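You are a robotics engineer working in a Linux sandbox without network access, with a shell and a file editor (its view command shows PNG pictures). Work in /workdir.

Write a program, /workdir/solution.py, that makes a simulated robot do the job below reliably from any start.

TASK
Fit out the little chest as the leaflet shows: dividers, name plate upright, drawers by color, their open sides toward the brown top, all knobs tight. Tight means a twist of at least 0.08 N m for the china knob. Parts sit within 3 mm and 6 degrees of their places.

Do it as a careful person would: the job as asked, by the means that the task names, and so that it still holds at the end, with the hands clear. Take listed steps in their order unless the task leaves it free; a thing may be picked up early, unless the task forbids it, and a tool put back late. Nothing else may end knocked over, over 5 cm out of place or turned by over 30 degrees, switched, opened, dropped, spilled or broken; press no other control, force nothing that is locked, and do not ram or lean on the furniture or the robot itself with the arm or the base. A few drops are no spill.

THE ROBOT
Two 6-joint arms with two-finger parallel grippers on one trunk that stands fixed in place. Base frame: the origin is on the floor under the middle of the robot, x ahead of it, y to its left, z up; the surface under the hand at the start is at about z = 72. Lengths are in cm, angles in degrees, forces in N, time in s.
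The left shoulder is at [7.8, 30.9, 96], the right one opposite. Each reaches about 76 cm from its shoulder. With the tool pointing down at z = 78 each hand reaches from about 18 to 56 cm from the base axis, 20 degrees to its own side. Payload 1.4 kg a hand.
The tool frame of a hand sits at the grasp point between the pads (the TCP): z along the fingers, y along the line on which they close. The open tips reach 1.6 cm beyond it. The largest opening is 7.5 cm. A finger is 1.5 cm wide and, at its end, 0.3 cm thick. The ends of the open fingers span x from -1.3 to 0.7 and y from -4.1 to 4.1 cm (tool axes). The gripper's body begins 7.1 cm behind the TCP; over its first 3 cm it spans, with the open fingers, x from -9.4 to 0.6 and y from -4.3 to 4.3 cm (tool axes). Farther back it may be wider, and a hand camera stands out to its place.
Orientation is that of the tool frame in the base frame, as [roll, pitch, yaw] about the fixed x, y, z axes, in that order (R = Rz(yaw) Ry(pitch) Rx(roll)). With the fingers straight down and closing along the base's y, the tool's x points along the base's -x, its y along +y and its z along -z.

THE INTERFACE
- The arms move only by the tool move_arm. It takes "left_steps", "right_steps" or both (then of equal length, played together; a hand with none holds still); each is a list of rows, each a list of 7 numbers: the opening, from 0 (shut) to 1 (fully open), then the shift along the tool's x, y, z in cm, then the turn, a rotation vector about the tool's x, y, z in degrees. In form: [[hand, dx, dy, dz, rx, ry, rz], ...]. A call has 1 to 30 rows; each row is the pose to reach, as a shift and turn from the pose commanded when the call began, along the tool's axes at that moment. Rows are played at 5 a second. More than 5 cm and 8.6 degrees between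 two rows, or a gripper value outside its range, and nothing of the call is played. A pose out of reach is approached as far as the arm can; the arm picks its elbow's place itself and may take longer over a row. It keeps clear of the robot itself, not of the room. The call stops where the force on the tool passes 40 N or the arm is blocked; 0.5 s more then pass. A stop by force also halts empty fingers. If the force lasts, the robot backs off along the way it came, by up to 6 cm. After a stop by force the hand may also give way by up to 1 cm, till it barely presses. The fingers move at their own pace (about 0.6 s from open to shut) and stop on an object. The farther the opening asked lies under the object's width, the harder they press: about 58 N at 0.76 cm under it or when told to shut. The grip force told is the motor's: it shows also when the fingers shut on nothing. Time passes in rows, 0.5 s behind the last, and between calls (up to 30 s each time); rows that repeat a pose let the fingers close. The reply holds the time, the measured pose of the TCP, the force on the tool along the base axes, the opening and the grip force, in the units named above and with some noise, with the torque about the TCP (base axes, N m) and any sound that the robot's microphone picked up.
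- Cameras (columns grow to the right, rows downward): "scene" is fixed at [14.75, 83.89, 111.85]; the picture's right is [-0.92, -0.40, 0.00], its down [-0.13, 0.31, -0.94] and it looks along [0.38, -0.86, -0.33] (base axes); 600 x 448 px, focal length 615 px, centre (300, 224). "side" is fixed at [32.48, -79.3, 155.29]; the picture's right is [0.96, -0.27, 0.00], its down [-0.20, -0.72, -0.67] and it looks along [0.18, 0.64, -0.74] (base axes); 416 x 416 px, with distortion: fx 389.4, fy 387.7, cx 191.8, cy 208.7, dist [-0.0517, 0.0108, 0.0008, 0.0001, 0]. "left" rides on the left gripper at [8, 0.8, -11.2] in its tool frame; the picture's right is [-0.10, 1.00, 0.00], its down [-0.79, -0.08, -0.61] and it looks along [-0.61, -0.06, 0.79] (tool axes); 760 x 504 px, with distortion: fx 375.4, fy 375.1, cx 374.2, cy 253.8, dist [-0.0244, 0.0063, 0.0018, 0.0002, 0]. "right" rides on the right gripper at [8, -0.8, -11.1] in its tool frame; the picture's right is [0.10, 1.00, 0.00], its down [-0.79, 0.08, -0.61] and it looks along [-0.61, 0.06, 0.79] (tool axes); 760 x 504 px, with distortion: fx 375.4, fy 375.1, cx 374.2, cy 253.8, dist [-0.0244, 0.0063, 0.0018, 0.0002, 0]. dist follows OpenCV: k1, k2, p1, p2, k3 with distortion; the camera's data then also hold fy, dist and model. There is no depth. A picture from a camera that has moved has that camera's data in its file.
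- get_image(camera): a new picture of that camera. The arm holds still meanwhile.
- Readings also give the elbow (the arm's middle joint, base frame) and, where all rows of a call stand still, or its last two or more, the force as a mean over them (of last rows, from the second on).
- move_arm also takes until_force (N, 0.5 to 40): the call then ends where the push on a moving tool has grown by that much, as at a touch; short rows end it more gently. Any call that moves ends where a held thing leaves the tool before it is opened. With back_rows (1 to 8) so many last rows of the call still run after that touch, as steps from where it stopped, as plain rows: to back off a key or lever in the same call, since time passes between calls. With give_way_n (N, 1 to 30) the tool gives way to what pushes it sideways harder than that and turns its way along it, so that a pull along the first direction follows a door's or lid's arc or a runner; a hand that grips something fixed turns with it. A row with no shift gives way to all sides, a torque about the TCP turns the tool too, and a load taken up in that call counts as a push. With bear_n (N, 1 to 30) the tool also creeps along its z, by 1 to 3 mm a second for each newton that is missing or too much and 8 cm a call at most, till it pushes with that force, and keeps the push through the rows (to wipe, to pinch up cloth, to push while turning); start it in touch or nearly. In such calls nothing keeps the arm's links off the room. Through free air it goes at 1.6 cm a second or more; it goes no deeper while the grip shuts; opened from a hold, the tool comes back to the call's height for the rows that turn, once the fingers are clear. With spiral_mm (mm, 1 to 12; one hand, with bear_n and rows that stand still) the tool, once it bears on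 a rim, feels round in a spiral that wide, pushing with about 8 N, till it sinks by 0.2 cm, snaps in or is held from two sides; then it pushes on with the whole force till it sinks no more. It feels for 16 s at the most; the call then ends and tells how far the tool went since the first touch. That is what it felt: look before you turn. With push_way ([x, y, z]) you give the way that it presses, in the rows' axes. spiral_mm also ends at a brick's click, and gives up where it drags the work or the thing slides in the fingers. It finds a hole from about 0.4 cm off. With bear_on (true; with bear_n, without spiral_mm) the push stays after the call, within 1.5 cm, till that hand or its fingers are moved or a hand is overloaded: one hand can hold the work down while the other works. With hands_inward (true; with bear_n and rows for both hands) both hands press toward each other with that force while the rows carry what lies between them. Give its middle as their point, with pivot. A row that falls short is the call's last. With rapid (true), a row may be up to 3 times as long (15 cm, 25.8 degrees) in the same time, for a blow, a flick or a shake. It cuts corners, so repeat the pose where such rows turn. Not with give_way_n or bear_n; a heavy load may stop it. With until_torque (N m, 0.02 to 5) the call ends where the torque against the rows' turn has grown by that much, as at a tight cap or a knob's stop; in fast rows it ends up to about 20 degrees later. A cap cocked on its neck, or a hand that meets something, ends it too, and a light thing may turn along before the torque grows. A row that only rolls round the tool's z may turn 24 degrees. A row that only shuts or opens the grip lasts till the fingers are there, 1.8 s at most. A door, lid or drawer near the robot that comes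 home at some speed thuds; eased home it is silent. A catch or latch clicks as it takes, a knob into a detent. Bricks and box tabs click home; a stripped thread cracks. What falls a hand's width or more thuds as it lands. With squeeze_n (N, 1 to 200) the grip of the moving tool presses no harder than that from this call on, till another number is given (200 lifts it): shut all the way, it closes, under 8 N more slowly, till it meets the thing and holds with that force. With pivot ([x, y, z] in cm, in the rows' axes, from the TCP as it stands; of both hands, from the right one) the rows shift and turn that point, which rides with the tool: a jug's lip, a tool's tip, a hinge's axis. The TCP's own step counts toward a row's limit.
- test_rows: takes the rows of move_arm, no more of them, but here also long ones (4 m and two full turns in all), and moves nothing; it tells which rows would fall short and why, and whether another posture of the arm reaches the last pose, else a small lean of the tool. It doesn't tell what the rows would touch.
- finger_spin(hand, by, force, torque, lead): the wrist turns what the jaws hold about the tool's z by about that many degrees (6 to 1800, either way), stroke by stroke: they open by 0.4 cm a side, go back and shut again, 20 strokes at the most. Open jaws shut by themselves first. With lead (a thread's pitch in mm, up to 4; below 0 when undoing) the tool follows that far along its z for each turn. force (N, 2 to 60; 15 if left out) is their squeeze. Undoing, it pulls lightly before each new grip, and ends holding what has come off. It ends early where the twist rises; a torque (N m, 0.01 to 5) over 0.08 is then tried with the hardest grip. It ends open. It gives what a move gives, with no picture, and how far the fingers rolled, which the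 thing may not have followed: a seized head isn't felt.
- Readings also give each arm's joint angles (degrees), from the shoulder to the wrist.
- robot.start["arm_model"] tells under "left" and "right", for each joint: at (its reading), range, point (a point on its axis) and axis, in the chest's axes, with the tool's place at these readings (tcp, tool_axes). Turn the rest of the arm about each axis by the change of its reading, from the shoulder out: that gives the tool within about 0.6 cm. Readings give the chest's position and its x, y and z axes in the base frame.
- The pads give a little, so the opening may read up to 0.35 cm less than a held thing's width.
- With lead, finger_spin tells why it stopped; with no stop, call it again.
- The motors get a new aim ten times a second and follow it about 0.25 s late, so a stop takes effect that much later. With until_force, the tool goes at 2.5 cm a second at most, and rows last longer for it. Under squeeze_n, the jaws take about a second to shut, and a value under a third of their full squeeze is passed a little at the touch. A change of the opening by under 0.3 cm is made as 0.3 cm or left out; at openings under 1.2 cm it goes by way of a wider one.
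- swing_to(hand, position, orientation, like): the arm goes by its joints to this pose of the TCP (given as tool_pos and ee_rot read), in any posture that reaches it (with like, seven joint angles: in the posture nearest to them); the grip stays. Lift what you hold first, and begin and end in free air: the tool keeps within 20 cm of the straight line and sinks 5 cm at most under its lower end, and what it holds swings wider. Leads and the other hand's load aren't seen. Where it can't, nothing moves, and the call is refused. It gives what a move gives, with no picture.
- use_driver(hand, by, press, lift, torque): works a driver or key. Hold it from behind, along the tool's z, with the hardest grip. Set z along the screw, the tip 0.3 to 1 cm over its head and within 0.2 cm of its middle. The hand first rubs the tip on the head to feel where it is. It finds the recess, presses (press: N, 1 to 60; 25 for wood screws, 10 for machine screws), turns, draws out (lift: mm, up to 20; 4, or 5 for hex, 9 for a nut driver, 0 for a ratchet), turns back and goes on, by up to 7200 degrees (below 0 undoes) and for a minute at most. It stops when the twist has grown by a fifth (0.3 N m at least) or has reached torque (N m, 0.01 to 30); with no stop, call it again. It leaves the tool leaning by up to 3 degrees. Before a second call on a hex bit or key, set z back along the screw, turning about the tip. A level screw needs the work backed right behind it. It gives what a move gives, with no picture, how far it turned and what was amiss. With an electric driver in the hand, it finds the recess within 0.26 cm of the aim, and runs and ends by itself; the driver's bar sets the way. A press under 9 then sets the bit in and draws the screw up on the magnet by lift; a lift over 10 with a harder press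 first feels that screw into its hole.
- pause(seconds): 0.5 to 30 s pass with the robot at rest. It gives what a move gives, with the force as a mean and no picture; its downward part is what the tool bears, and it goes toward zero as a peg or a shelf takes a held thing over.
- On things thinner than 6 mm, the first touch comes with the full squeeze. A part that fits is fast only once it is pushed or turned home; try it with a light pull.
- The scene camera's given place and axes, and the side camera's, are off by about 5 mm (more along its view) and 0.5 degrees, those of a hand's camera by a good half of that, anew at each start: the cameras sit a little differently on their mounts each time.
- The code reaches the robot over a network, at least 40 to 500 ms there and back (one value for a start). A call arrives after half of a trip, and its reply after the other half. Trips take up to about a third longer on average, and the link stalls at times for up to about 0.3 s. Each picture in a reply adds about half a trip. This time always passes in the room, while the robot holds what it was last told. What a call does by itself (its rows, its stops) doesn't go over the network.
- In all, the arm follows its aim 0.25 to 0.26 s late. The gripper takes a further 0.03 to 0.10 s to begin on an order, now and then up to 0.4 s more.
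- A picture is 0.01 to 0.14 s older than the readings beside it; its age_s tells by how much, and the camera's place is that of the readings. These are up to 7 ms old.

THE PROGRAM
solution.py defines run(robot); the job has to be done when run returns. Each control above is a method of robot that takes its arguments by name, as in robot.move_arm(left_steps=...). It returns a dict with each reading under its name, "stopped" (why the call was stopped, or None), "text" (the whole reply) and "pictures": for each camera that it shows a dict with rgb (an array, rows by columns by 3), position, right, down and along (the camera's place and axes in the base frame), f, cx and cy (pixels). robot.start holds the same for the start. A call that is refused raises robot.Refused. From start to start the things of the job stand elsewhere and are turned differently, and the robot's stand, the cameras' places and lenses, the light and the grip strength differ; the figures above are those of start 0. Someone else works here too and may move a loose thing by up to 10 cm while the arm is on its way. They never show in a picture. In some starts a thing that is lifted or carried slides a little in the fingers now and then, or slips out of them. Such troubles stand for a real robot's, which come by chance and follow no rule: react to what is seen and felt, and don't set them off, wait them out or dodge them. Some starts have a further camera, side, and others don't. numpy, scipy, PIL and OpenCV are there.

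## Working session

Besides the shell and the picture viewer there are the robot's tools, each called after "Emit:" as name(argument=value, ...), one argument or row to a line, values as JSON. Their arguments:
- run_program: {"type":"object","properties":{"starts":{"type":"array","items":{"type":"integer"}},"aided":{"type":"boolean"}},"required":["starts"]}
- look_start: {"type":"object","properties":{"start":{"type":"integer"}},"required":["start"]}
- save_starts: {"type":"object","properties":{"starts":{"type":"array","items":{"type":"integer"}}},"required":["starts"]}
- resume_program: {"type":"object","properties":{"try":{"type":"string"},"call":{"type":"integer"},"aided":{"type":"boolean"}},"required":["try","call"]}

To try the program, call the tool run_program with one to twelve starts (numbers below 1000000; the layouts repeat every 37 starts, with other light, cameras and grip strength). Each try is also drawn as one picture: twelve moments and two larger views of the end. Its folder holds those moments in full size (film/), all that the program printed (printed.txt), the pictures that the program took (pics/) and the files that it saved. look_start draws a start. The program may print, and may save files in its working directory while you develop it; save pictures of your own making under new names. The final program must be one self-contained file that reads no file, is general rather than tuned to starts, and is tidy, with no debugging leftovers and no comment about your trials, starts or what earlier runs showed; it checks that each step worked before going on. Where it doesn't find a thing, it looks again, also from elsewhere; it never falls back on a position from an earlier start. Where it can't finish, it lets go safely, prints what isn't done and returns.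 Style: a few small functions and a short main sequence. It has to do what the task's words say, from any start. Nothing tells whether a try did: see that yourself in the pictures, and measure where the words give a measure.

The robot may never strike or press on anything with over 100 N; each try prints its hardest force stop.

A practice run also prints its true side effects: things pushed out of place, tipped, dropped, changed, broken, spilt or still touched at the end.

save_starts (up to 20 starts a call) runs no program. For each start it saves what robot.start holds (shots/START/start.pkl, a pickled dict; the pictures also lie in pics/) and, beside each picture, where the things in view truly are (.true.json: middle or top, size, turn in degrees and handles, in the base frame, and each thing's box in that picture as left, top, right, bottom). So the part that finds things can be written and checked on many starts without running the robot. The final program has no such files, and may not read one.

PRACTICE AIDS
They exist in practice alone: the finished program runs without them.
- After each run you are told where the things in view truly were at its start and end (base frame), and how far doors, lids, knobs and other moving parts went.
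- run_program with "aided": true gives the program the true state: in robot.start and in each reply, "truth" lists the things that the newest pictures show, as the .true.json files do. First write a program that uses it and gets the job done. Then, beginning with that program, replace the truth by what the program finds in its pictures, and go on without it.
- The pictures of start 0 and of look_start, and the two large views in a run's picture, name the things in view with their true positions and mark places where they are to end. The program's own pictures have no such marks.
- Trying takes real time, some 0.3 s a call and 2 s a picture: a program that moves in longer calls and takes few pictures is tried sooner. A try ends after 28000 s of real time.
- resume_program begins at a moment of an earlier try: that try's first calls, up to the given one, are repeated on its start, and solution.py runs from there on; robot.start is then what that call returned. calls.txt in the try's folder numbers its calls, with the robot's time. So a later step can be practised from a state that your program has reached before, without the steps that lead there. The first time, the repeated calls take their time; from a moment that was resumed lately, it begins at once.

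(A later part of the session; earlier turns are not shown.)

```bash
cd /workdir && cat src/60_find* src/70_plan*
```

```text
# ---------------------------------------------------------------- finding things

STEP = 0.5
MAP_X, MAP_Y = np.meshgrid(np.arange(5, 85, STEP), np.arange(-70, 80, STEP), indexing="ij")
BOARD_PAINT = (0.1, 0.09, 0.25)
CLEAR, DOUBTFUL = 0.68, 0.5


def mosaics(views, paint, heights):
    """Maps of how like the paint the views show each place, at each of the heights."""
    points = np.stack(np.broadcast_arrays(MAP_X, MAP_Y, np.reshape(heights, (-1, 1, 1))), -1).astype(np.float32)
    sums = np.zeros(points.shape[:-1] + (2,), np.float32)
    for view in views:
        nearness = (1 + np.square(points - view.eye).sum(-1, keepdims=True) / 30 ** 2) ** -3
        sums += nearness * view.sample(np.dstack([view.likeness(paint), view.free]), view.project(points))
    return sums[..., 0] / (sums[..., 1] + 0.005)


def find_boards(views):
    """The poses of the two boards on which the parts were laid out."""
    wood = np.minimum(2 * mosaics(views, BOARD_PAINT, BOARD)[0], 1)
    around = np.stack(np.meshgrid(*[np.arange(-22, 22.1, STEP)] * 2, indexing="ij"), -1)
    yaws = np.arange(180) * DEG
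    outlines = [off_board(turn("z", yaw), around) for yaw in yaws]
    scores = np.array([cv2.filter2D(wood, -1, -np.sin(out.clip(-3, 3) * np.pi / 3)) for out in outlines])
    boards = []
    for _ in range(2):
        way, *cell = np.unravel_index(scores.argmax(), scores.shape)
        boards.append(standing(MAP_X[*cell], MAP_Y[*cell], TABLE, yaws[way]))
        scores[:, np.hypot(MAP_X - MAP_X[*cell], MAP_Y - MAP_Y[*cell]) < 22] = 0
    return boards


def paint_spots(bench, kind, views):
    """Points at which the views agree in showing the kind's paint, the clearest first."""
    heights = TABLE + np.array([1.5, 2.7, 4.2, 5.7])
    maps = np.array([cv2.GaussianBlur(one, (0, 0), min(kind.shape.radius, 4) * 0.3 / STEP)
                     for one in mosaics(views, kind.paint, heights)])
    best = maps.max(0)
    best -= cv2.blur(best, (int(4 * kind.shape.radius / STEP),) * 2)
    best *= np.clip((14 - bench.beyond(np.dstack([MAP_X, MAP_Y]))) / 10, 0, 1)
    peaks = (best == cv2.dilate(best, np.ones((5, 5)))) & (best > 0.02)
    return np.c_[MAP_X[peaks], MAP_Y[peaks], heights[maps.argmax(0)[peaks]]][np.argsort(-best[peaks])]


def best_views(views, point, radius, covers, count=4):
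    """The views that show most of what lies around the point, and from nearest."""
    around = point + min(radius, 4) * np.array(circle(0, 0, 0, 1, 8) + [(0, 0, 0)] * 4)
    merits = np.array([(view.shows(around, covers).mean() - 0.5) / norm(view.eye - point) ** 2 for view in views])
    return [views[index] for index in np.argsort(-merits)[:count] if merits[index] > 0]


def fit_upright(shape, pose, view, spread, covers, **options):
    """A fit whose spread is given in the room's axes: sideways, in height, in lean and in turn."""
    spread = np.array(spread)[[0, 0, 1, 2, 2, 3]] * [1, 1, 1, DEG, DEG, DEG]
    return fit_shape(shape, pose, view, spread, covers=covers, axes=shift(*place(pose, shape.middle)), **options)


def merge_fits(shape, fits, views, prior):
    """One pose from a fit in each view: the mean turn, where the lines of sight meet."""
    weights = np.array([max(fit.quality - 0.5, 0.01) ** 2 for fit in fits])
    middles = [place(fit.pose, shape.middle) for fit in fits]
    sights = [unit(middle - view.eye) for middle, view in zip(middles, views)]
    across = [weight * (np.eye(3) - 0.98 * np.outer(sight, sight)) for weight, sight in zip(weights, sights)]
    pull = np.diag([0, 0, 0.03 * weights.sum()])
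    middle = np.linalg.solve(sum(across) + pull, sum(map(np.dot, across, middles)) + pull @ place(prior, shape.middle))
    pose = shift(*middle)
    pose[:3, :3] = Rotation.from_matrix([fit.pose[:3, :3] for fit in fits]).mean(weights).as_matrix()
    return pose @ shift(*-shape.middle)


def paint_match(kind, pose, views, covers):
    """How well the views show the kind's paint on the first box of its shape, from 0 to 1."""
    cube = np.c_[*grid(*[np.linspace(0, 1, 5)] * 3)]
    low, high = kind.shape.boxes[0]
    skin = carry(pose, low + (high - low) * cube[(cube % 1 == 0).sum(1) == 1])
    tones = np.vstack([view.tones_at(skin)[view.shows(skin, [*covers, (pose, kind.shape.boxes)])] for view in views])
    return np.exp(-(norm((np.median(tones, 0) - kind.paint) / PAINT_SPREAD) / 5.5) ** 4) if len(tones) else 0.0


def fit_in_views(kind, pose, views, covers):
    """Fits a part to all the views at once. Wrong paint lowers the quality."""
    shape = kind.resting
    for spread in ((0.7, 0.4, 6, 6), (0.4, 0.3, 4, 4)):
        pose = merge_fits(shape, [fit_upright(shape, pose, view, spread, covers) for view in views], views, pose)
    fits = [fit_upright(shape, pose, view, (0.2, 0.15, 1.5, 1.5), covers, reaches=(4, 3, 2)) for view in views]
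    counts = np.array([fit.count for fit in fits]) + 1e-6
    quality = np.average([fit.quality for fit in fits], weights=counts) * paint_match(kind, pose, views, covers)
    return Fit(pose, quality * min(counts.sum() / 30 / shape.radius, 1), counts.sum(), sum(fit.strain for fit in fits))


def recognize(bench, kind, spot, views, guesses=()):
    """The best fit of the kind near a spot, in whichever way it rests there."""
    covers, shape = bench.covers(), kind.resting
    poses = [shift(*spot[:2] - place(rest, kind.spot)[:2], bench.level(spot)) @ rest for rest in kind.rests]
    firsts = list(guesses)
    for view in views[:2]:
        scans = sorted((scan(shape, pose, view, shape.radius * 0.7, covers) for pose in poses), key=lambda one: -one[0])
        fits = [fit_upright(shape, pose, view, (1, 0.4, 8, 8), covers) for _, pose in scans[:8]]
        firsts += [fit.pose for fit in sorted(fits, key=lambda fit: -fit.evidence)[:3]]
    fits = [fit_in_views(kind, pose, views, covers) for pose in firsts]
    leans = lean_of(np.array(kind.rests))
    fits = [fit for fit in fits if vacant(bench, place(fit.pose, shape.middle))
            and abs(lean_of(fit.pose) - leans).min() < 14 * DEG]
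    return max(fits, key=lambda fit: fit.evidence, default=Fit(poses[0], 0.0, 0))


def vacant(bench, point):
    """Whether no known thing stands at the point."""
    return bench.clearance(np.array([[*point[:2], bench.level(point) + 1.5]]))[0] > 0.1


def find_parts(bench, kind, views):
    """Adds the missing parts of a kind to the bench, as far as the views show them."""
    doubtful = []
    for spot in paint_spots(bench, kind, views)[:30]:
        while len(bench.known(kind)) < kind.count and vacant(bench, spot):
            fit = recognize(bench, kind, spot, best_views(views, spot, kind.shape.radius, bench.covers()))
            if fit.quality < CLEAR + 0.05:
                doubtful += [fit] if fit.quality > DOUBTFUL else []
                break
            bench.parts.append(Part(kind, fit.pose))
    for fit in sorted(doubtful, key=lambda fit: -fit.evidence):
        if len(bench.known(kind)) < kind.count and vacant(bench, place(fit.pose, kind.shape.middle)):
            bench.parts.append(Part(kind, fit.pose))


def face_brightness(view, pose, xs, y, covers):
    points = carry(pose, np.c_[*grid(xs, [y], np.linspace(2, 3.6, 9))])
    seen = view.shows(points, covers)
    return np.median(view.tones_at(points[seen])[:, 0]) if seen.mean() > 0.3 else np.nan


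def open_side_vote(view, pose, covers):
    """Above 0 if the view shows that a drawer is open toward its y: dark there, between bright walls."""
    eye = place(invert(pose), view.eye)
    side = np.sign(eye[1])
    facing = side * unit(eye - [0, 2.2 * side, 2.5])[1]
    covers = [*covers, (pose, DRAWER.boxes)]
    inside = face_brightness(view, pose, np.linspace(-1.6, 1.6, 9), 2.2 * side, covers)
    walls = np.mean([face_brightness(view, pose, [x], 2.2 * side, covers) for x in (-2.33, 2.33)])
    openness = np.nansum([(walls - inside - 0.27) / 0.25, (-0.92 - inside) / 0.5])
    return side * np.clip(openness, -2, 2) * np.clip((facing - 0.2) / 0.3, 0, 1)


@cache
def word_pattern():
    drawn = cv2.putText(np.zeros((60, 260), np.uint8), "COLORS", (10, 45), cv2.FONT_HERSHEY_TRIPLEX, 1.5, 255, 3)
    x, y, width, height = cv2.boundingRect(drawn)
    word = np.float32(drawn[y - 8:y + height + 8, x:x + width])
    word = cv2.GaussianBlur(cv2.resize(word, (64, 16), interpolation=cv2.INTER_AREA), (0, 0), 0.8)
    return word - word.mean(1, keepdims=True)


def word_vote(view, pose, covers):
    """Above 0 if the view shows that the plate's word stands upright toward its y."""
    y, x = grid(np.arange(11.5, -12, -1) * 0.05, np.arange(-37.5, 38) * 0.05)
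    points = carry(pose, np.c_[x, y, np.ones_like(x)])
    seen = view.tones_at(points)[:, 0].reshape(24, 76)
    seen = seen - seen.mean(1, keepdims=True)
    upright, reverse = (cv2.matchTemplate(one.copy(), word_pattern(), cv2.TM_CCOEFF_NORMED).max()
                        for one in (seen, seen[::-1, ::-1]))
    return 5 * (upright - reverse) * view.shows(points, covers).mean()


def direction_vote(kind, pose, views, covers):
    """Above 0 if the part has this pose, below 0 if it is turned round. Some kinds are the same both ways."""
    vote = {DRAWER: open_side_vote, PLATE: word_vote}.get(kind.shape)
    if vote is None:
        return np.inf
    return sum(vote(view, fit_upright(kind.shape, pose, view, (0.3, 0.2, 2, 2), covers).pose, covers) for view in views)


# ---------------------------------------------------------------- planning

MARGIN = 0.9
REGRASP_COST = 6
PADS = shift(-0.3, 0, 0.8)
LEANS = np.array([0, -8, 8, -15, 15, -22, 22, -27, 27])
ROBOT_BODY = np.array([[-50, -44, 0], [16.5, 44, 87.5]])
HAND_BODY = Shape([rectangle(-9.4, 0.6, -6.3, 6.3, -7.1), rectangle(-9.4, 0.6, -6.3, 6.3, -12),
                   rectangle(5, 10.5, -2.5, 2.5, -10), rectangle(5, 10.5, -2.5, 2.5, -13.5),
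                   [(-4.4, 0, -2.7), (-8.6, 0, -7.1)], [(0.6, -4, -6), (0.6, 4, -6)], circle(-4.4, 0, -18, 3.3, 6)],
                  step=2.0).points


@dataclass
class Move:
    """The arm takes the part, which has the pose `part`, with the tool at `tool`, and brings it to `goal`."""
    arm: Arm
    grip: Grip
    part: np.ndarray
    tool: np.ndarray
    goal: np.ndarray
    final: bool


def hand_points(gap):
    return np.vstack([finger_shape(min(gap, FULL_GAP), 0.6).points, HAND_BODY])


def reach_costs(arm, tools, lift):
    """How awkward tool poses are, by the joints' ends and by the robot's own body."""
    room = np.min([arm.room(poses) for poses in (tools, shift(z=lift) @ tools, tools @ shift(z=-6))], 0)
    costs = penalty(room / DEG, 1, 12)
    fine = np.isfinite(costs)
    points = carry(tools[fine], np.vstack([HAND_BODY[::4], [0, 0, 1.6]]))
    off_base = np.maximum(np.hypot(points[..., 0] - 6, abs(points[..., 1]) - 30) - 9, points[..., 2] - 100)
    costs[fine] += penalty(np.minimum(outside(ROBOT_BODY, points), off_base).min(-1), -0.5, 2)
    return costs


def crowding_costs(bench, tools, gap, *but):
    """How near the hand comes to the things on the table, to the table itself, and to what may stand beyond."""
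    hand = hand_points(gap)
    points = carry(tools, hand)
    over_ground = points[..., 2] - bench.level(points) - 0.07 * (1.6 - hand[:, 2])
    beyond = np.where(points[..., 0] > 25, bench.beyond(points), 0)
    return (penalty(bench.clearance(points, *but).min(-1), -0.1, 1.2) + penalty(over_ground.min(-1), -0.1, 0.25)
            + np.maximum(beyond.max(-1) - 8, 0) / 2)


def hold_costs(bench, part, poses, leans=LEANS[:1], crowded=True):
    """The costs of holding the part at the poses, by pose, arm, grip, twin and lean of the tool."""
    kind, costs = part.kind, []
    for arm, grip in itertools.product(bench.arms, kind.grips):
        tools = poses[:, None, None] @ np.array(kind.twins)[:, None] @ leaning(grip, leans)
        usable = (tools[..., 2, 2] < -0.5) & (abs(tools[..., 2, 1]) < 0.6)
        cost = np.full(usable.shape, np.inf)
        cost[usable] = reach_costs(arm, tools[usable], 2.5 if crowded else 6)
        if crowded:
            fine = np.isfinite(cost)
            cost[fine] += crowding_costs(bench, tools[fine], grip.width + 2 * MARGIN, part)
        costs.append(cost + (leans / 9) ** 2)
    return np.stack(costs, 1).reshape(len(poses), len(bench.arms), len(kind.grips), len(kind.twins), len(leans))


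def leaning(grip, leans):
    """The grip with the tool leaning sideways, which lets it reach farther."""
    return grip.pose @ PADS @ turn("x", leans * DEG) @ invert(PADS)


def fitting_costs(bench, part, seats):
    """The costs of fitting the part at the seats, by seat, arm, grip and twin."""
    costs = hold_costs(bench, part, seats, crowded=False)[..., 0]
    costs += np.array([grip.fitting_cost for grip in part.kind.grips])[:, None]
    if part.kind is KNOBS:
        away = np.stack([norm(seats[:, :2, 3] - arm_base(arm.side)[:2, 3]) for arm in bench.arms], 1)
        screwing = penalty(np.minimum(51.5 - away, away - 20), 0, 4) + penalty(seats[:, :1, 3], 26, 29)
        costs += screwing[..., None, None]
    return costs


def taking_costs(bench, part):
    """The costs of taking the part where it is, by arm, grip, twin and lean: to set it down, and to fit it.
    Only a divider lines up with leaning pads, so that it can be fitted so."""
    leans = LEANS if part.kind.rails or part.kind.shape is DRAWER else LEANS[:1]
    costs = hold_costs(bench, part, part.pose[None], leans)[0] + [[[grip.cost]] for grip in part.kind.grips]
    return costs, costs if part.kind.rails else costs[..., :1]


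def free_stands(bench, part, avoid):
    """Poses in which the part can be set down on free and even ground, clear of the chest at the poses to avoid."""
    spots = shift(*grid(np.arange(26, 58, 3.5), np.arange(-46, 50, 3.5)))
    spots[:, 2, 3] = bench.level(spots[:, :3, 3])
    spots = spots[(bench.beyond(spots[:, :3, 3]) < 1) & (bench.clearance(spots[:, :3, 3] + [0, 0, 1], part) > 2.9)]
    for chest in avoid:
        spots = spots[outside(CHEST.bounds, carry(invert(chest), spots[:, :3, 3])) > part.kind.shape.radius + 4]
    stands = (spots[:, None] @ np.array(part.kind.stands)).reshape(-1, 4, 4)
    points = carry(stands, np.vstack([part.kind.shape.corners, part.kind.shape.points[::10]]))
    off = bench.off_boards(points)
    even = (off.min(-1) > 1.5) | (off.max(-1) < -1.5)
    return stands[even & (bench.clearance(points, part).min(-1) > 2) & (bench.beyond(points).max(-1) < 3)]


def stand_costs(bench, part, stands, fitting):
    """The costs of setting the part down at the stands, by stand, arm, grip and twin, with all moves after that."""
    holding = hold_costs(bench, part, stands)[..., 0]
    hold = holding.min(3)
    again = hold + [grip.cost for grip in part.kind.grips] + REGRASP_COST * (5 if part.kind.rails else 1)
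    onward = fitting.min(2)
    for _ in range(3):
        rest = (again + onward).min((1, 2), initial=np.inf) + norm(stands[:, :3, 3] - bench.chest.middle) / 30
        onward = np.minimum(onward, (hold + rest[:, None, None]).min(0, initial=np.inf))
    return holding + np.minimum(rest, 80)[:, None, None, None]


def plan_move(bench, part, goal, avoid=()):
    """The part's next move: to its goal if one hand can take it there, else to a stand from where that is easier.
    With poses of the chest to avoid, it is only to be moved aside."""
    kind, goals = part.kind, goal[None]
    to_stand, to_fit = taking_costs(bench, part)
    fitting = fitting_costs(bench, part, goals)
    totals = fitting + to_fit.min((2, 3))[..., None] + (np.inf if len(avoid) else 0)
    if totals.min() > REGRASP_COST:
        stands = free_stands(bench, part, avoid)
        by_stands = stand_costs(bench, part, stands, fitting[0]) + to_stand.min((2, 3))[..., None]
        goals, totals = np.vstack([goals, stands]), np.vstack([totals, by_stands])
    if totals.min() > (120 if len(avoid) else 80):
        raise Trouble("no hand can take it there")
    goal, arm, grip, goal_twin = np.unravel_index(totals.argmin(), totals.shape)
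    taking = (to_stand if goal else to_fit)[arm, grip]
    twin, lean = np.unravel_index(taking.argmin(), taking.shape)
    pose = part.pose @ kind.twins[twin]
    return Move(bench.arms[arm], kind.grips[grip], pose, pose @ leaning(kind.grips[grip], LEANS[lean]),
                goals[goal] @ kind.twins[goal_twin], goal == 0)


def working_costs(bench, chests, jobs):
    """How hard the jobs, pairs of a kind and a seat, are with the chest at each of the poses."""
    costs = np.zeros(len(chests))
    for kind, seat in jobs:
        fine = np.isfinite(costs)
        parts = bench.loose(kind) or [Part(kind, UPRIGHT)]
        direct = np.max([taking_costs(bench, part)[1].min((2, 3)) for part in parts[:2]], 0)
        handed = REGRASP_COST * (8 if kind.rails else 0.3)
        taking = np.minimum(direct - min(direct.min(), 20), handed)
        costs[fine] += (fitting_costs(bench, parts[0], chests[fine] @ seat).min(3) + taking).min((1, 2))
    return costs


def in_the_way(bench, ways):
    """For ways of the chest, each a row of poses: which of the loose parts stand in it."""
    blocking = {}
    for part in bench.parts:
        if part.kind in KINDS and part.seat is None:
            room = outside(CHEST.bounds, carry(invert(ways), carry(part.pose, part.shape.corners))).min(-1)
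            blocking[part] = room.min(1) < np.minimum(room[:, 0] - 0.2, 1.0)
    return blocking


def plan_drag(bench, jobs):
    """The move that drags the chest to where the jobs are easiest, or None if it may stay."""
    chest = bench.chest
    x, y, yaw = grid(np.arange(-18, 7, 2), np.arange(-14, 15, 2), np.arange(-75, 76, 15) * DEG)
    parts = np.linspace(0, 1, 7)
    ways = shift(np.outer(x, parts), np.outer(y, parts)) @ chest.pose @ turn("z", np.outer(yaw, parts))
    rim = carry(ways, Shape([rectangle(-10.4, 10.4, -7.2, 9.15, 1)], step=2).points)
    room = np.minimum(bench.off_boards(rim), np.where(rim[..., 0] < chest.pose[0, 3], 8.7, 3) - bench.beyond(rim))
    free = (room >= np.minimum(room[:, :1] - 0.2, 1.2)).all((1, 2))
    goals, effort = ways[free, -1], np.hypot(x, y)[free] / 4 + abs(yaw[free]) / (15 * DEG)
    work = working_costs(bench, goals, jobs)
    clearing = sum(blocks * (100 if part.kind.rails else 5) for part, blocks in in_the_way(bench, ways[free]).items())
    holding = hold_costs(bench, chest, chest.pose[None]) + hold_costs(bench, chest, goals, crowded=False)
    totals = holding[..., 0, 0] + [grip.cost for grip in FRAME.grips] + (work + effort + clearing)[:, None, None]
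    if work[effort == 0].min() <= totals.min() + 4:
        return None
    goal, arm, grip = np.unravel_index(totals.argmin(), totals.shape)
    return Move(bench.arms[arm], FRAME.grips[grip], chest.pose, chest.pose @ FRAME.grips[grip].pose, goals[goal], False)
```

```bash
cd /workdir && cat src/75_look* src/80_handle*
```

```text
# ---------------------------------------------------------------- moving about and looking

TRAVEL = 87.5
CHEST_SPREAD = np.array([0.6, 0.6, 0.12, 0.3 * DEG, 0.3 * DEG, 1.5 * DEG])


def overhead(arm, pose):
    """The pose at the height for travel, drawn in toward the arm's base as far as the reach demands."""
    inward = unit((arm_base(arm.side) - pose)[:3, 3] * [1, 1, 0])
    poses = shift(*np.outer(np.arange(10), inward).T) @ shift(z=max(TRAVEL - pose[2, 3], 0)) @ pose
    return poses[np.minimum(arm.room(poses), 5 * DEG).argmax()]


def rise(arm):
    if arm.tool[2, 3] < TRAVEL - 1.5:
        arm.line(overhead(arm, arm.tool), step=2.5)


def park(arm):
    if norm((arm.tool - rest_pose(arm))[:3, 3]) > 4:
        rise(arm)
        arm.swing(rest_pose(arm))


def travel(bench, arm, pose):
    """Takes the arm to a pose over the top of all things, with the other arm out of the way."""
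    for other in bench.arms:
        if other is not arm:
            park(other)
    rise(arm)
    arm.swing(overhead(arm, pose))
    if pose[2, 3] < TRAVEL:
        arm.line(pose, step=2.5)


def view_options(bench, arm, target, points, *but):
    """Tool poses that show the points round a target, their costs, and the ways from the target to the camera."""
    yaws, pitches, tilts = np.arange(-180, 180, 15) * DEG, np.array([-10, 5, 20, 32]) * DEG, np.array([-20, 0, 20]) * DEG
    poses = np.vstack([viewing_poses(arm, target, distance, yaws, pitches, tilts) for distance in (22, 26, 32)])
    costs = reach_costs(arm, poses, 0) + penalty(poses[:, 2, 3], 83, 84.5)
    poses, costs = poses[np.isfinite(costs)], costs[np.isfinite(costs)]
    eyes = place(poses, arm.mount[:3, 3])
    hidden = 1 - np.mean([uncovered(eyes, point, bench.covers(*but)) for point in points], 0)
    costs += crowding_costs(bench, poses, 0) + 8 * hidden + (norm(eyes - target) - 22) / 4
    return poses, costs + bench.chance.uniform(0, 1, len(costs)), unit(eyes - target)


def look_closely(bench, part):
    """Two views of a part from nearby and from different sides, of which one faces a broad side."""
    points = carry(part.pose, (part.shape.corners + part.shape.middle) / 2)
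    choices = []
    for arm in bench.arms:
        poses, costs, ways = view_options(bench, arm, part.middle, points, part)
        facing = 12 * np.maximum(0.6 - abs(ways @ part.pose[:3, 1]), 0)
        alike = 12 * np.maximum(0.65 - norm(ways[:, None] - ways), 0)
        rolls = arm.solve(poses)[:, 5]
        pairs = (costs + facing)[:, None] + costs + alike + 0.5 * abs(rolls[:, None] - rolls)
        if pairs.size:
            away = norm((arm.tool - part.pose)[:2, 3]) / 30
            choices.append((pairs.min() + away, arm, poses[list(np.unravel_index(pairs.argmin(), pairs.shape))]))
    if not choices:
        return []
    _, arm, poses = min(choices, key=lambda choice: choice[0])
    return [view_from(bench, arm, pose) for pose in poses]


def view_from(bench, arm, pose):
    rise(arm)
    arm.opening = 0.0
    travel(bench, arm, pose)
    return arm.look()


def view_of(bench, target):
    """A view of a point from wherever that is easiest, or None."""
    options = [(arm, *view_options(bench, arm, target, [target + [0, 0, 4]])[:2]) for arm in bench.arms]
    arm, poses, costs = min(options, key=lambda one: one[2].min(initial=np.inf) + norm(one[0].tool[:3, 3] - target) / 15)
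    return view_from(bench, arm, poses[costs.argmin()]) if len(poses) else None


def search(bench, kind, near):
    """Looks over the table, the ground near a point first, till a loose part of the kind shows."""
    targets = np.c_[*grid(np.arange(22, 72, 11), np.arange(-55, 65, 13), [TABLE + 2])]
    targets = targets[bench.beyond(targets) < 7]
    views = []
    for some in np.array_split(targets[np.argsort(norm(targets - near))], len(targets) // 4):
        views += [view for target in some[np.argsort(some[:, 1])] if (view := view_of(bench, target))]
        find_parts(bench, kind, views[-12:])
        if bench.loose(kind):
            return
    raise Trouble("it isn't in sight")


def settled(bench, kind, pose):
    """The pose, made level where the part stands upright, and with its lowest point on the ground."""
    off = bench.off_boards(carry(pose, kind.shape.corners))
    even = off.min() > 0.5 or off.max() < -0.5
    if lean_of(pose) < (14 if even or kind.rails or kind is KNOBS else 4) * DEG:
        pose = standing(*place(pose, kind.spot), yaw_of(pose)) @ shift(*-np.array(kind.spot))
    elif kind is KNOBS:
        pose = pose @ turn("z", np.arctan2(pose[2, 1], pose[2, 0]))
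    lowest = carry(pose, kind.shape.points)[:, 2].min()
    level = BOARD if (off.max() < 0 if even else lowest > (TABLE + BOARD) / 2) else TABLE
    return shift(z=level - lowest) @ pose


def locate(bench, kind, part=None):
    """Makes sure from nearby where a loose part of the kind is and which way round. If it is gone, searches it."""
    near = bench.chest.middle
    for attempt in range(5):
        if not bench.loose(kind):
            search(bench, kind, near)
        part = part if part in bench.parts else min(bench.loose(kind), key=lambda one: norm(one.middle - near))
        views, near = look_closely(bench, part), part.middle
        bench.parts.remove(part)
        fit = recognize(bench, kind, place(part.pose, kind.spot), views, [part.pose] if views else [])
        vote = direction_vote(kind, fit.pose, views, bench.covers())
        if fit.quality > CLEAR - 0.03 * attempt and abs(vote) > 1 - 0.15 * attempt:
            part.pose = settled(bench, kind, fit.pose @ turn("z", np.pi * (vote < 0)))
            bench.parts.append(part)
            return part
        find_parts(bench, kind, views)
    raise Trouble("it can't be made out")


def fit_chest(bench, view, poses):
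    """The best fit of the chest from any of the poses. The parts in it, which have some play, guide the fit."""
    whole = filled(CHEST, [(part.seat, part.kind.shape) for part in bench.fitted()])
    covers = bench.covers(bench.chest, *bench.fitted())
    fits = []
    for pose in poses:
        rough = fit_shape(whole, pose, view, CHEST_SPREAD, (8, 5, 3), covers, axes=pose @ shift(z=RIM))
        fine = fit_shape(hidden_by(whole, CHEST), rough.pose, view, CHEST_SPREAD / [15, 15, 2, 1, 1, 3], (3, 2), covers)
        fits.append((rough.evidence + fine.evidence - 4 * rough.strain, fine))
    return max(fits, key=lambda pair: pair[0])[1]


def see_chest(bench, view):
    """Updates the chest's pose from a view, also if it has been moved. Gives the fit's quality."""
    level = standing(*bench.chest.pose[:2, 3], TABLE, yaw_of(bench.chest.pose))
    whole = filled(CHEST, [(part.seat, part.kind.shape) for part in bench.fitted()])
    covers = bench.covers(bench.chest, *bench.fitted())
    fit = fit_chest(bench, view, [level, scan(whole, level, view, 1.2, covers)[1]])
    if fit.quality < 0.75:
        turns = level @ turn("z", np.arange(-30, 31, 3) * DEG)
        scans = sorted((scan(whole, pose, view, 11, covers) for pose in turns), key=lambda found: -found[0])
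        nearby = level @ shift(*grid([-0.5, 0, 0.5], [-0.5, 0, 0.5]))
        far = fit_chest(bench, view, [*nearby, *[pose for _, pose in scans[:5]]])
        fit = far if far.quality > fit.quality + 0.05 and far.count > 0.6 * fit.count else fit
    if fit.quality < DOUBTFUL:
        raise Trouble("the chest isn't where it was")
    bench.move_chest(fit.pose)
    return fit.quality


# ---------------------------------------------------------------- taking and setting down

SNUG = np.array([0.2, 0.05, 0.2, 0.8 * DEG, 1.2 * DEG, 0.5 * DEG])


class Hold:
    """A part in a hand. `inner` is its pose in the tool's axes, `seat` its goal in the chest's."""

    def __init__(self, bench, part, move):
        self.bench, self.part, self.move, self.arm = bench, part, move, move.arm
        self.seat = invert(bench.chest.pose) @ move.goal
        planned = invert(move.grip.pose) if part.kind.rails else invert(move.tool) @ move.part
        off = to_twist(invert(self.arm.tool) @ part.pose @ invert(planned))
        self.inner = self.grasped = from_twist(off * [1, 0, 1, 0, 1, 0]) @ planned

    def tools(self, poses):
        return poses @ invert(self.inner)

    def at(self, offsets):
        """The tool poses that hold the part at these offsets from its seat."""
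        return self.tools(self.bench.chest.pose @ self.seat @ offsets)

    @property
    def offset(self):
        return invert(self.bench.chest.pose @ self.seat) @ self.arm.tool @ self.inner

    def fit(self, view, inners, anchor=None, spread=SNUG):
        tool = self.arm.tool
        fits = [fit_shape(self.part.kind.shape, tool @ inner, view, spread, (6, 4, 3, 2), axes=tool @ PADS,
                          anchor=None if anchor is None else tool @ anchor) for inner in inners]
        return max(fits, key=lambda fit: fit.evidence)

    def fit_slid(self, view):
        """The best fit among all ways in which the part may have slid between the pads."""
        x, z, pitch = grid(np.arange(-3, 4) * 0.3, [-0.3, 0.1, 0.5, 0.9], np.arange(-24, 25, 6) * DEG)
        slides = PADS @ shift(x, 0, z) @ turn("y", pitch) @ invert(PADS)
        lean = to_twist(invert(self.move.grip.pose) @ invert(self.grasped))[3]
        lined_up = PADS @ turn("x", lean * np.array([0.5, 1])) @ invert(PADS)
        return self.fit(view, np.vstack([slides, lined_up]) @ self.grasped)

    def see_part(self, view):
        """Updates the part's pose in the hand. If it doesn't fit well where it was, it may have slid."""
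        spread = SNUG * [1, 1, 1, 1, 0.2 if self.part.kind.rails else 1, 1]
        fit = self.fit(view, [self.inner, *shift([-0.4, -0.2, 0.2, 0.4]) @ self.grasped], self.grasped, spread)
        if fit.quality < 0.78 and not self.part.kind.rails:
            slid = self.fit_slid(view)
            if slid.quality > max(fit.quality + 0.1, 0.72):
                fit, self.grasped = slid, invert(self.arm.tool) @ slid.pose
        if fit.quality > 0.6:
            self.inner = invert(self.arm.tool) @ fit.pose
        self.part.pose = self.arm.tool @ self.inner

    def see_from_side(self):
        """The hand's own camera sees a divider edge-on, so the other hand's tells how it is tilted."""
        other = next(arm for arm in self.bench.arms if arm is not self.arm)
        travel(self.bench, self.arm, pointing_down(36, 4 * self.arm.side, 89, 0, 10 * DEG))
        other.opening = 0.0
        other.swing(pointing_down(35, 15 * other.side, 97, -70 * other.side * DEG, 40 * DEG))
        fit = self.fit_slid(other.look())
        inner = invert(self.arm.tool) @ fit.pose
        change = to_twist(invert(self.grasped) @ inner)
        if fit.quality > DOUBTFUL and (abs(change[4]) > 1.2 * DEG or norm(change[:3]) > 0.6):
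            self.inner = self.grasped = inner

    def look(self, hovering=True):
        """Looks at the chest and, unless that hides it, at the part in the hand."""
        view = self.arm.look()
        self.part.pose = self.arm.tool @ self.inner
        if hovering:
            self.see_part(view)
        see_chest(self.bench, view)
        if self.part.kind is KNOBS and hovering:
            self.seat[:3, 3] = place(invert(self.bench.chest.pose) @ see_front(self, view).pose, (0, 0, 5.2))
        return view

    def hover(self, offset):
        """Brings the part to an offset from its seat, by sight."""
        for wobble in (False, True):
            self.arm.line(self.at(offset), wobble=wobble)
            self.look()

    def sink(self, *heights):
        """Lowers the part to these heights over its seat, one by one. Tells whether it followed."""
        for height in heights:
            self.arm.shake(self.at(shift(z=np.linspace(self.offset[2, 3], height, 9))))
            if self.offset[2, 3] > height + 0.9:
                return False
        return True

    def let_go(self, margin=0.6):
        self.part.pose = self.arm.tool @ self.inner
        self.arm.set_gap(self.move.grip.width + 2 * margin, rows=4)
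        self.bench.hold = None
        self.arm.line(self.arm.tool @ shift(z=-5), step=1.5)


def sight_again(bench, part, view, radius):
    """Updates the pose of a part that the hand is nearing."""
    if part is bench.chest:
        return see_chest(bench, view)
    covers = bench.covers(part)
    fits = [fit_upright(part.shape, pose, view, (0.8, 0.15, 4 if part.kind.rails else 1.5, 4), covers)
            for pose in (part.pose, scan(part.shape, part.pose, view, radius, covers)[1])]
    fit = max(fits, key=lambda fit: fit.evidence)
    if fit.quality * paint_match(part.kind, fit.pose, [view], covers) < (0.42 if part.kind.rails else 0.55):
        raise Trouble("it isn't where it was")
    part.pose = shift(*place(fit.pose, part.kind.spot)) @ turn("z", yaw_of(fit.pose @ invert(part.pose))) @ shift(
        *-place(part.pose, part.kind.spot)) @ part.pose


def grasp(bench, part, move):
    """Closes the fingers on a part, with two looks on the way down."""
    arm, grip = move.arm, invert(move.part) @ move.tool
    part.pose = move.part
    rise(arm)
    arm.reset_aim()
    arm.opening = min((move.grip.width + 2 * MARGIN) / FULL_GAP, 1)
    travel(bench, arm, move.tool @ shift(z=-6))
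    sight_again(bench, part, arm.look(), 2)
    if norm((part.pose - move.part)[:3, 3]) > 2.5:
        raise Trouble("it has been moved")
    arm.line(part.pose @ grip @ shift(z=-3))
    sight_again(bench, part, arm.look(), 1)
    arm.shake(part.pose @ grip @ shift(z=np.interp(np.arange(16), [0, 9], [-2.7, 0])))
    if norm((arm.tool - part.pose @ grip)[:3, 3]) > 1.2:
        raise Trouble("the fingers met something")
    arm.set_gap(0, rows=5, squeeze_n=200)
    if not -0.45 < arm.gap - move.grip.width < 1.2 or arm.gap < 0.15:
        raise Trouble("the fingers didn't close on it")


def pick_up(bench, part, move):
    grasp(bench, part, move)
    if part.kind.rails and bench.level(part.middle) == BOARD:
        bench.parts.append(Part(Kind("rails", part.kind.rails), part.pose))
    arm, hold = move.arm, Hold(bench, part, move)
    bench.hold = hold
    arm.line(shift(z=2.5) @ arm.tool, step=1)
    rise(arm)
    hold.see_part(arm.look())
    return hold


def set_down(hold, stand):
    arm = hold.arm
    if hold.part.kind.rails:
        hold.see_from_side()
    travel(hold.bench, arm, hold.tools(shift(z=3) @ stand))
    hold.see_part(arm.look())
    arm.shake(hold.tools(shift(z=np.interp(np.arange(16), [0, 9], [2.7, 0.05])) @ stand))
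    hold.let_go(MARGIN)


def recover(bench):
    """After trouble: sets down what a hand still holds, and takes the hands up."""
    hold, bench.hold = bench.hold, None
    for arm in bench.arms:
        with contextlib.suppress(Trouble, arm.robot.Refused):
            if hold and hold.arm is arm and arm.gap > max(hold.move.grip.width - 0.6, 0.15):
                arm.line(shift(z=3) @ arm.tool)
                stands = free_stands(bench, hold.part, ())
                grip = hold.part.kind.grips.index(hold.move.grip)
                costs = hold_costs(bench, hold.part, stands)[:, bench.arms.index(arm), grip, 0, 0]
                set_down(hold, stands[(costs + lean_of(stands)).argmin()])
        with contextlib.suppress(Trouble, arm.robot.Refused):
            if arm.tool[2, 3] < TRAVEL - 1.5:
                arm.set_gap(arm.gap + 1.5)
                arm.line(arm.tool @ shift(z=-3))
                rise(arm)
        arm.reset_aim()


def drag_chest(bench, move):
    arm = move.arm
    grasp(bench, bench.chest, move)
    way = blend(bench.chest.pose, move.goal, np.linspace(0, 1, 13)[1:])
    arm.play(arm.spaced(arm.solve(way @ move.grip.pose), 1.2))
    arm.shake(np.tile(move.goal @ move.grip.pose, (10, 1, 1)))
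    bench.move_chest(arm.tool @ invert(move.grip.pose))
    arm.set_gap(move.grip.width + 2 * MARGIN, rows=4)
    arm.line(arm.tool @ shift(z=-5))
    see_chest(bench, view_of(bench, bench.chest.middle))


def bring_chest(bench, jobs):
    """Drags the chest to where both arms can work on it, after moving aside what is in the way."""
    for _ in range(7):
        try:
            move = plan_drag(bench, jobs)
            if move is None:
                return
            way = blend(move.part, move.goal, np.linspace(0, 1, 7))
            blocking = [part for part, blocks in in_the_way(bench, way[None]).items() if blocks[0]]
            for part in blocking:
                part = locate(bench, part.kind, part)
                aside = plan_move(bench, part, move.goal @ dict(jobs)[part.kind], way)
                set_down(pick_up(bench, part, aside), aside.goal)
            if not blocking:
                drag_chest(bench, move)
        except Trouble as trouble:
            print("Moving the chest:", trouble)
            recover(bench)
```

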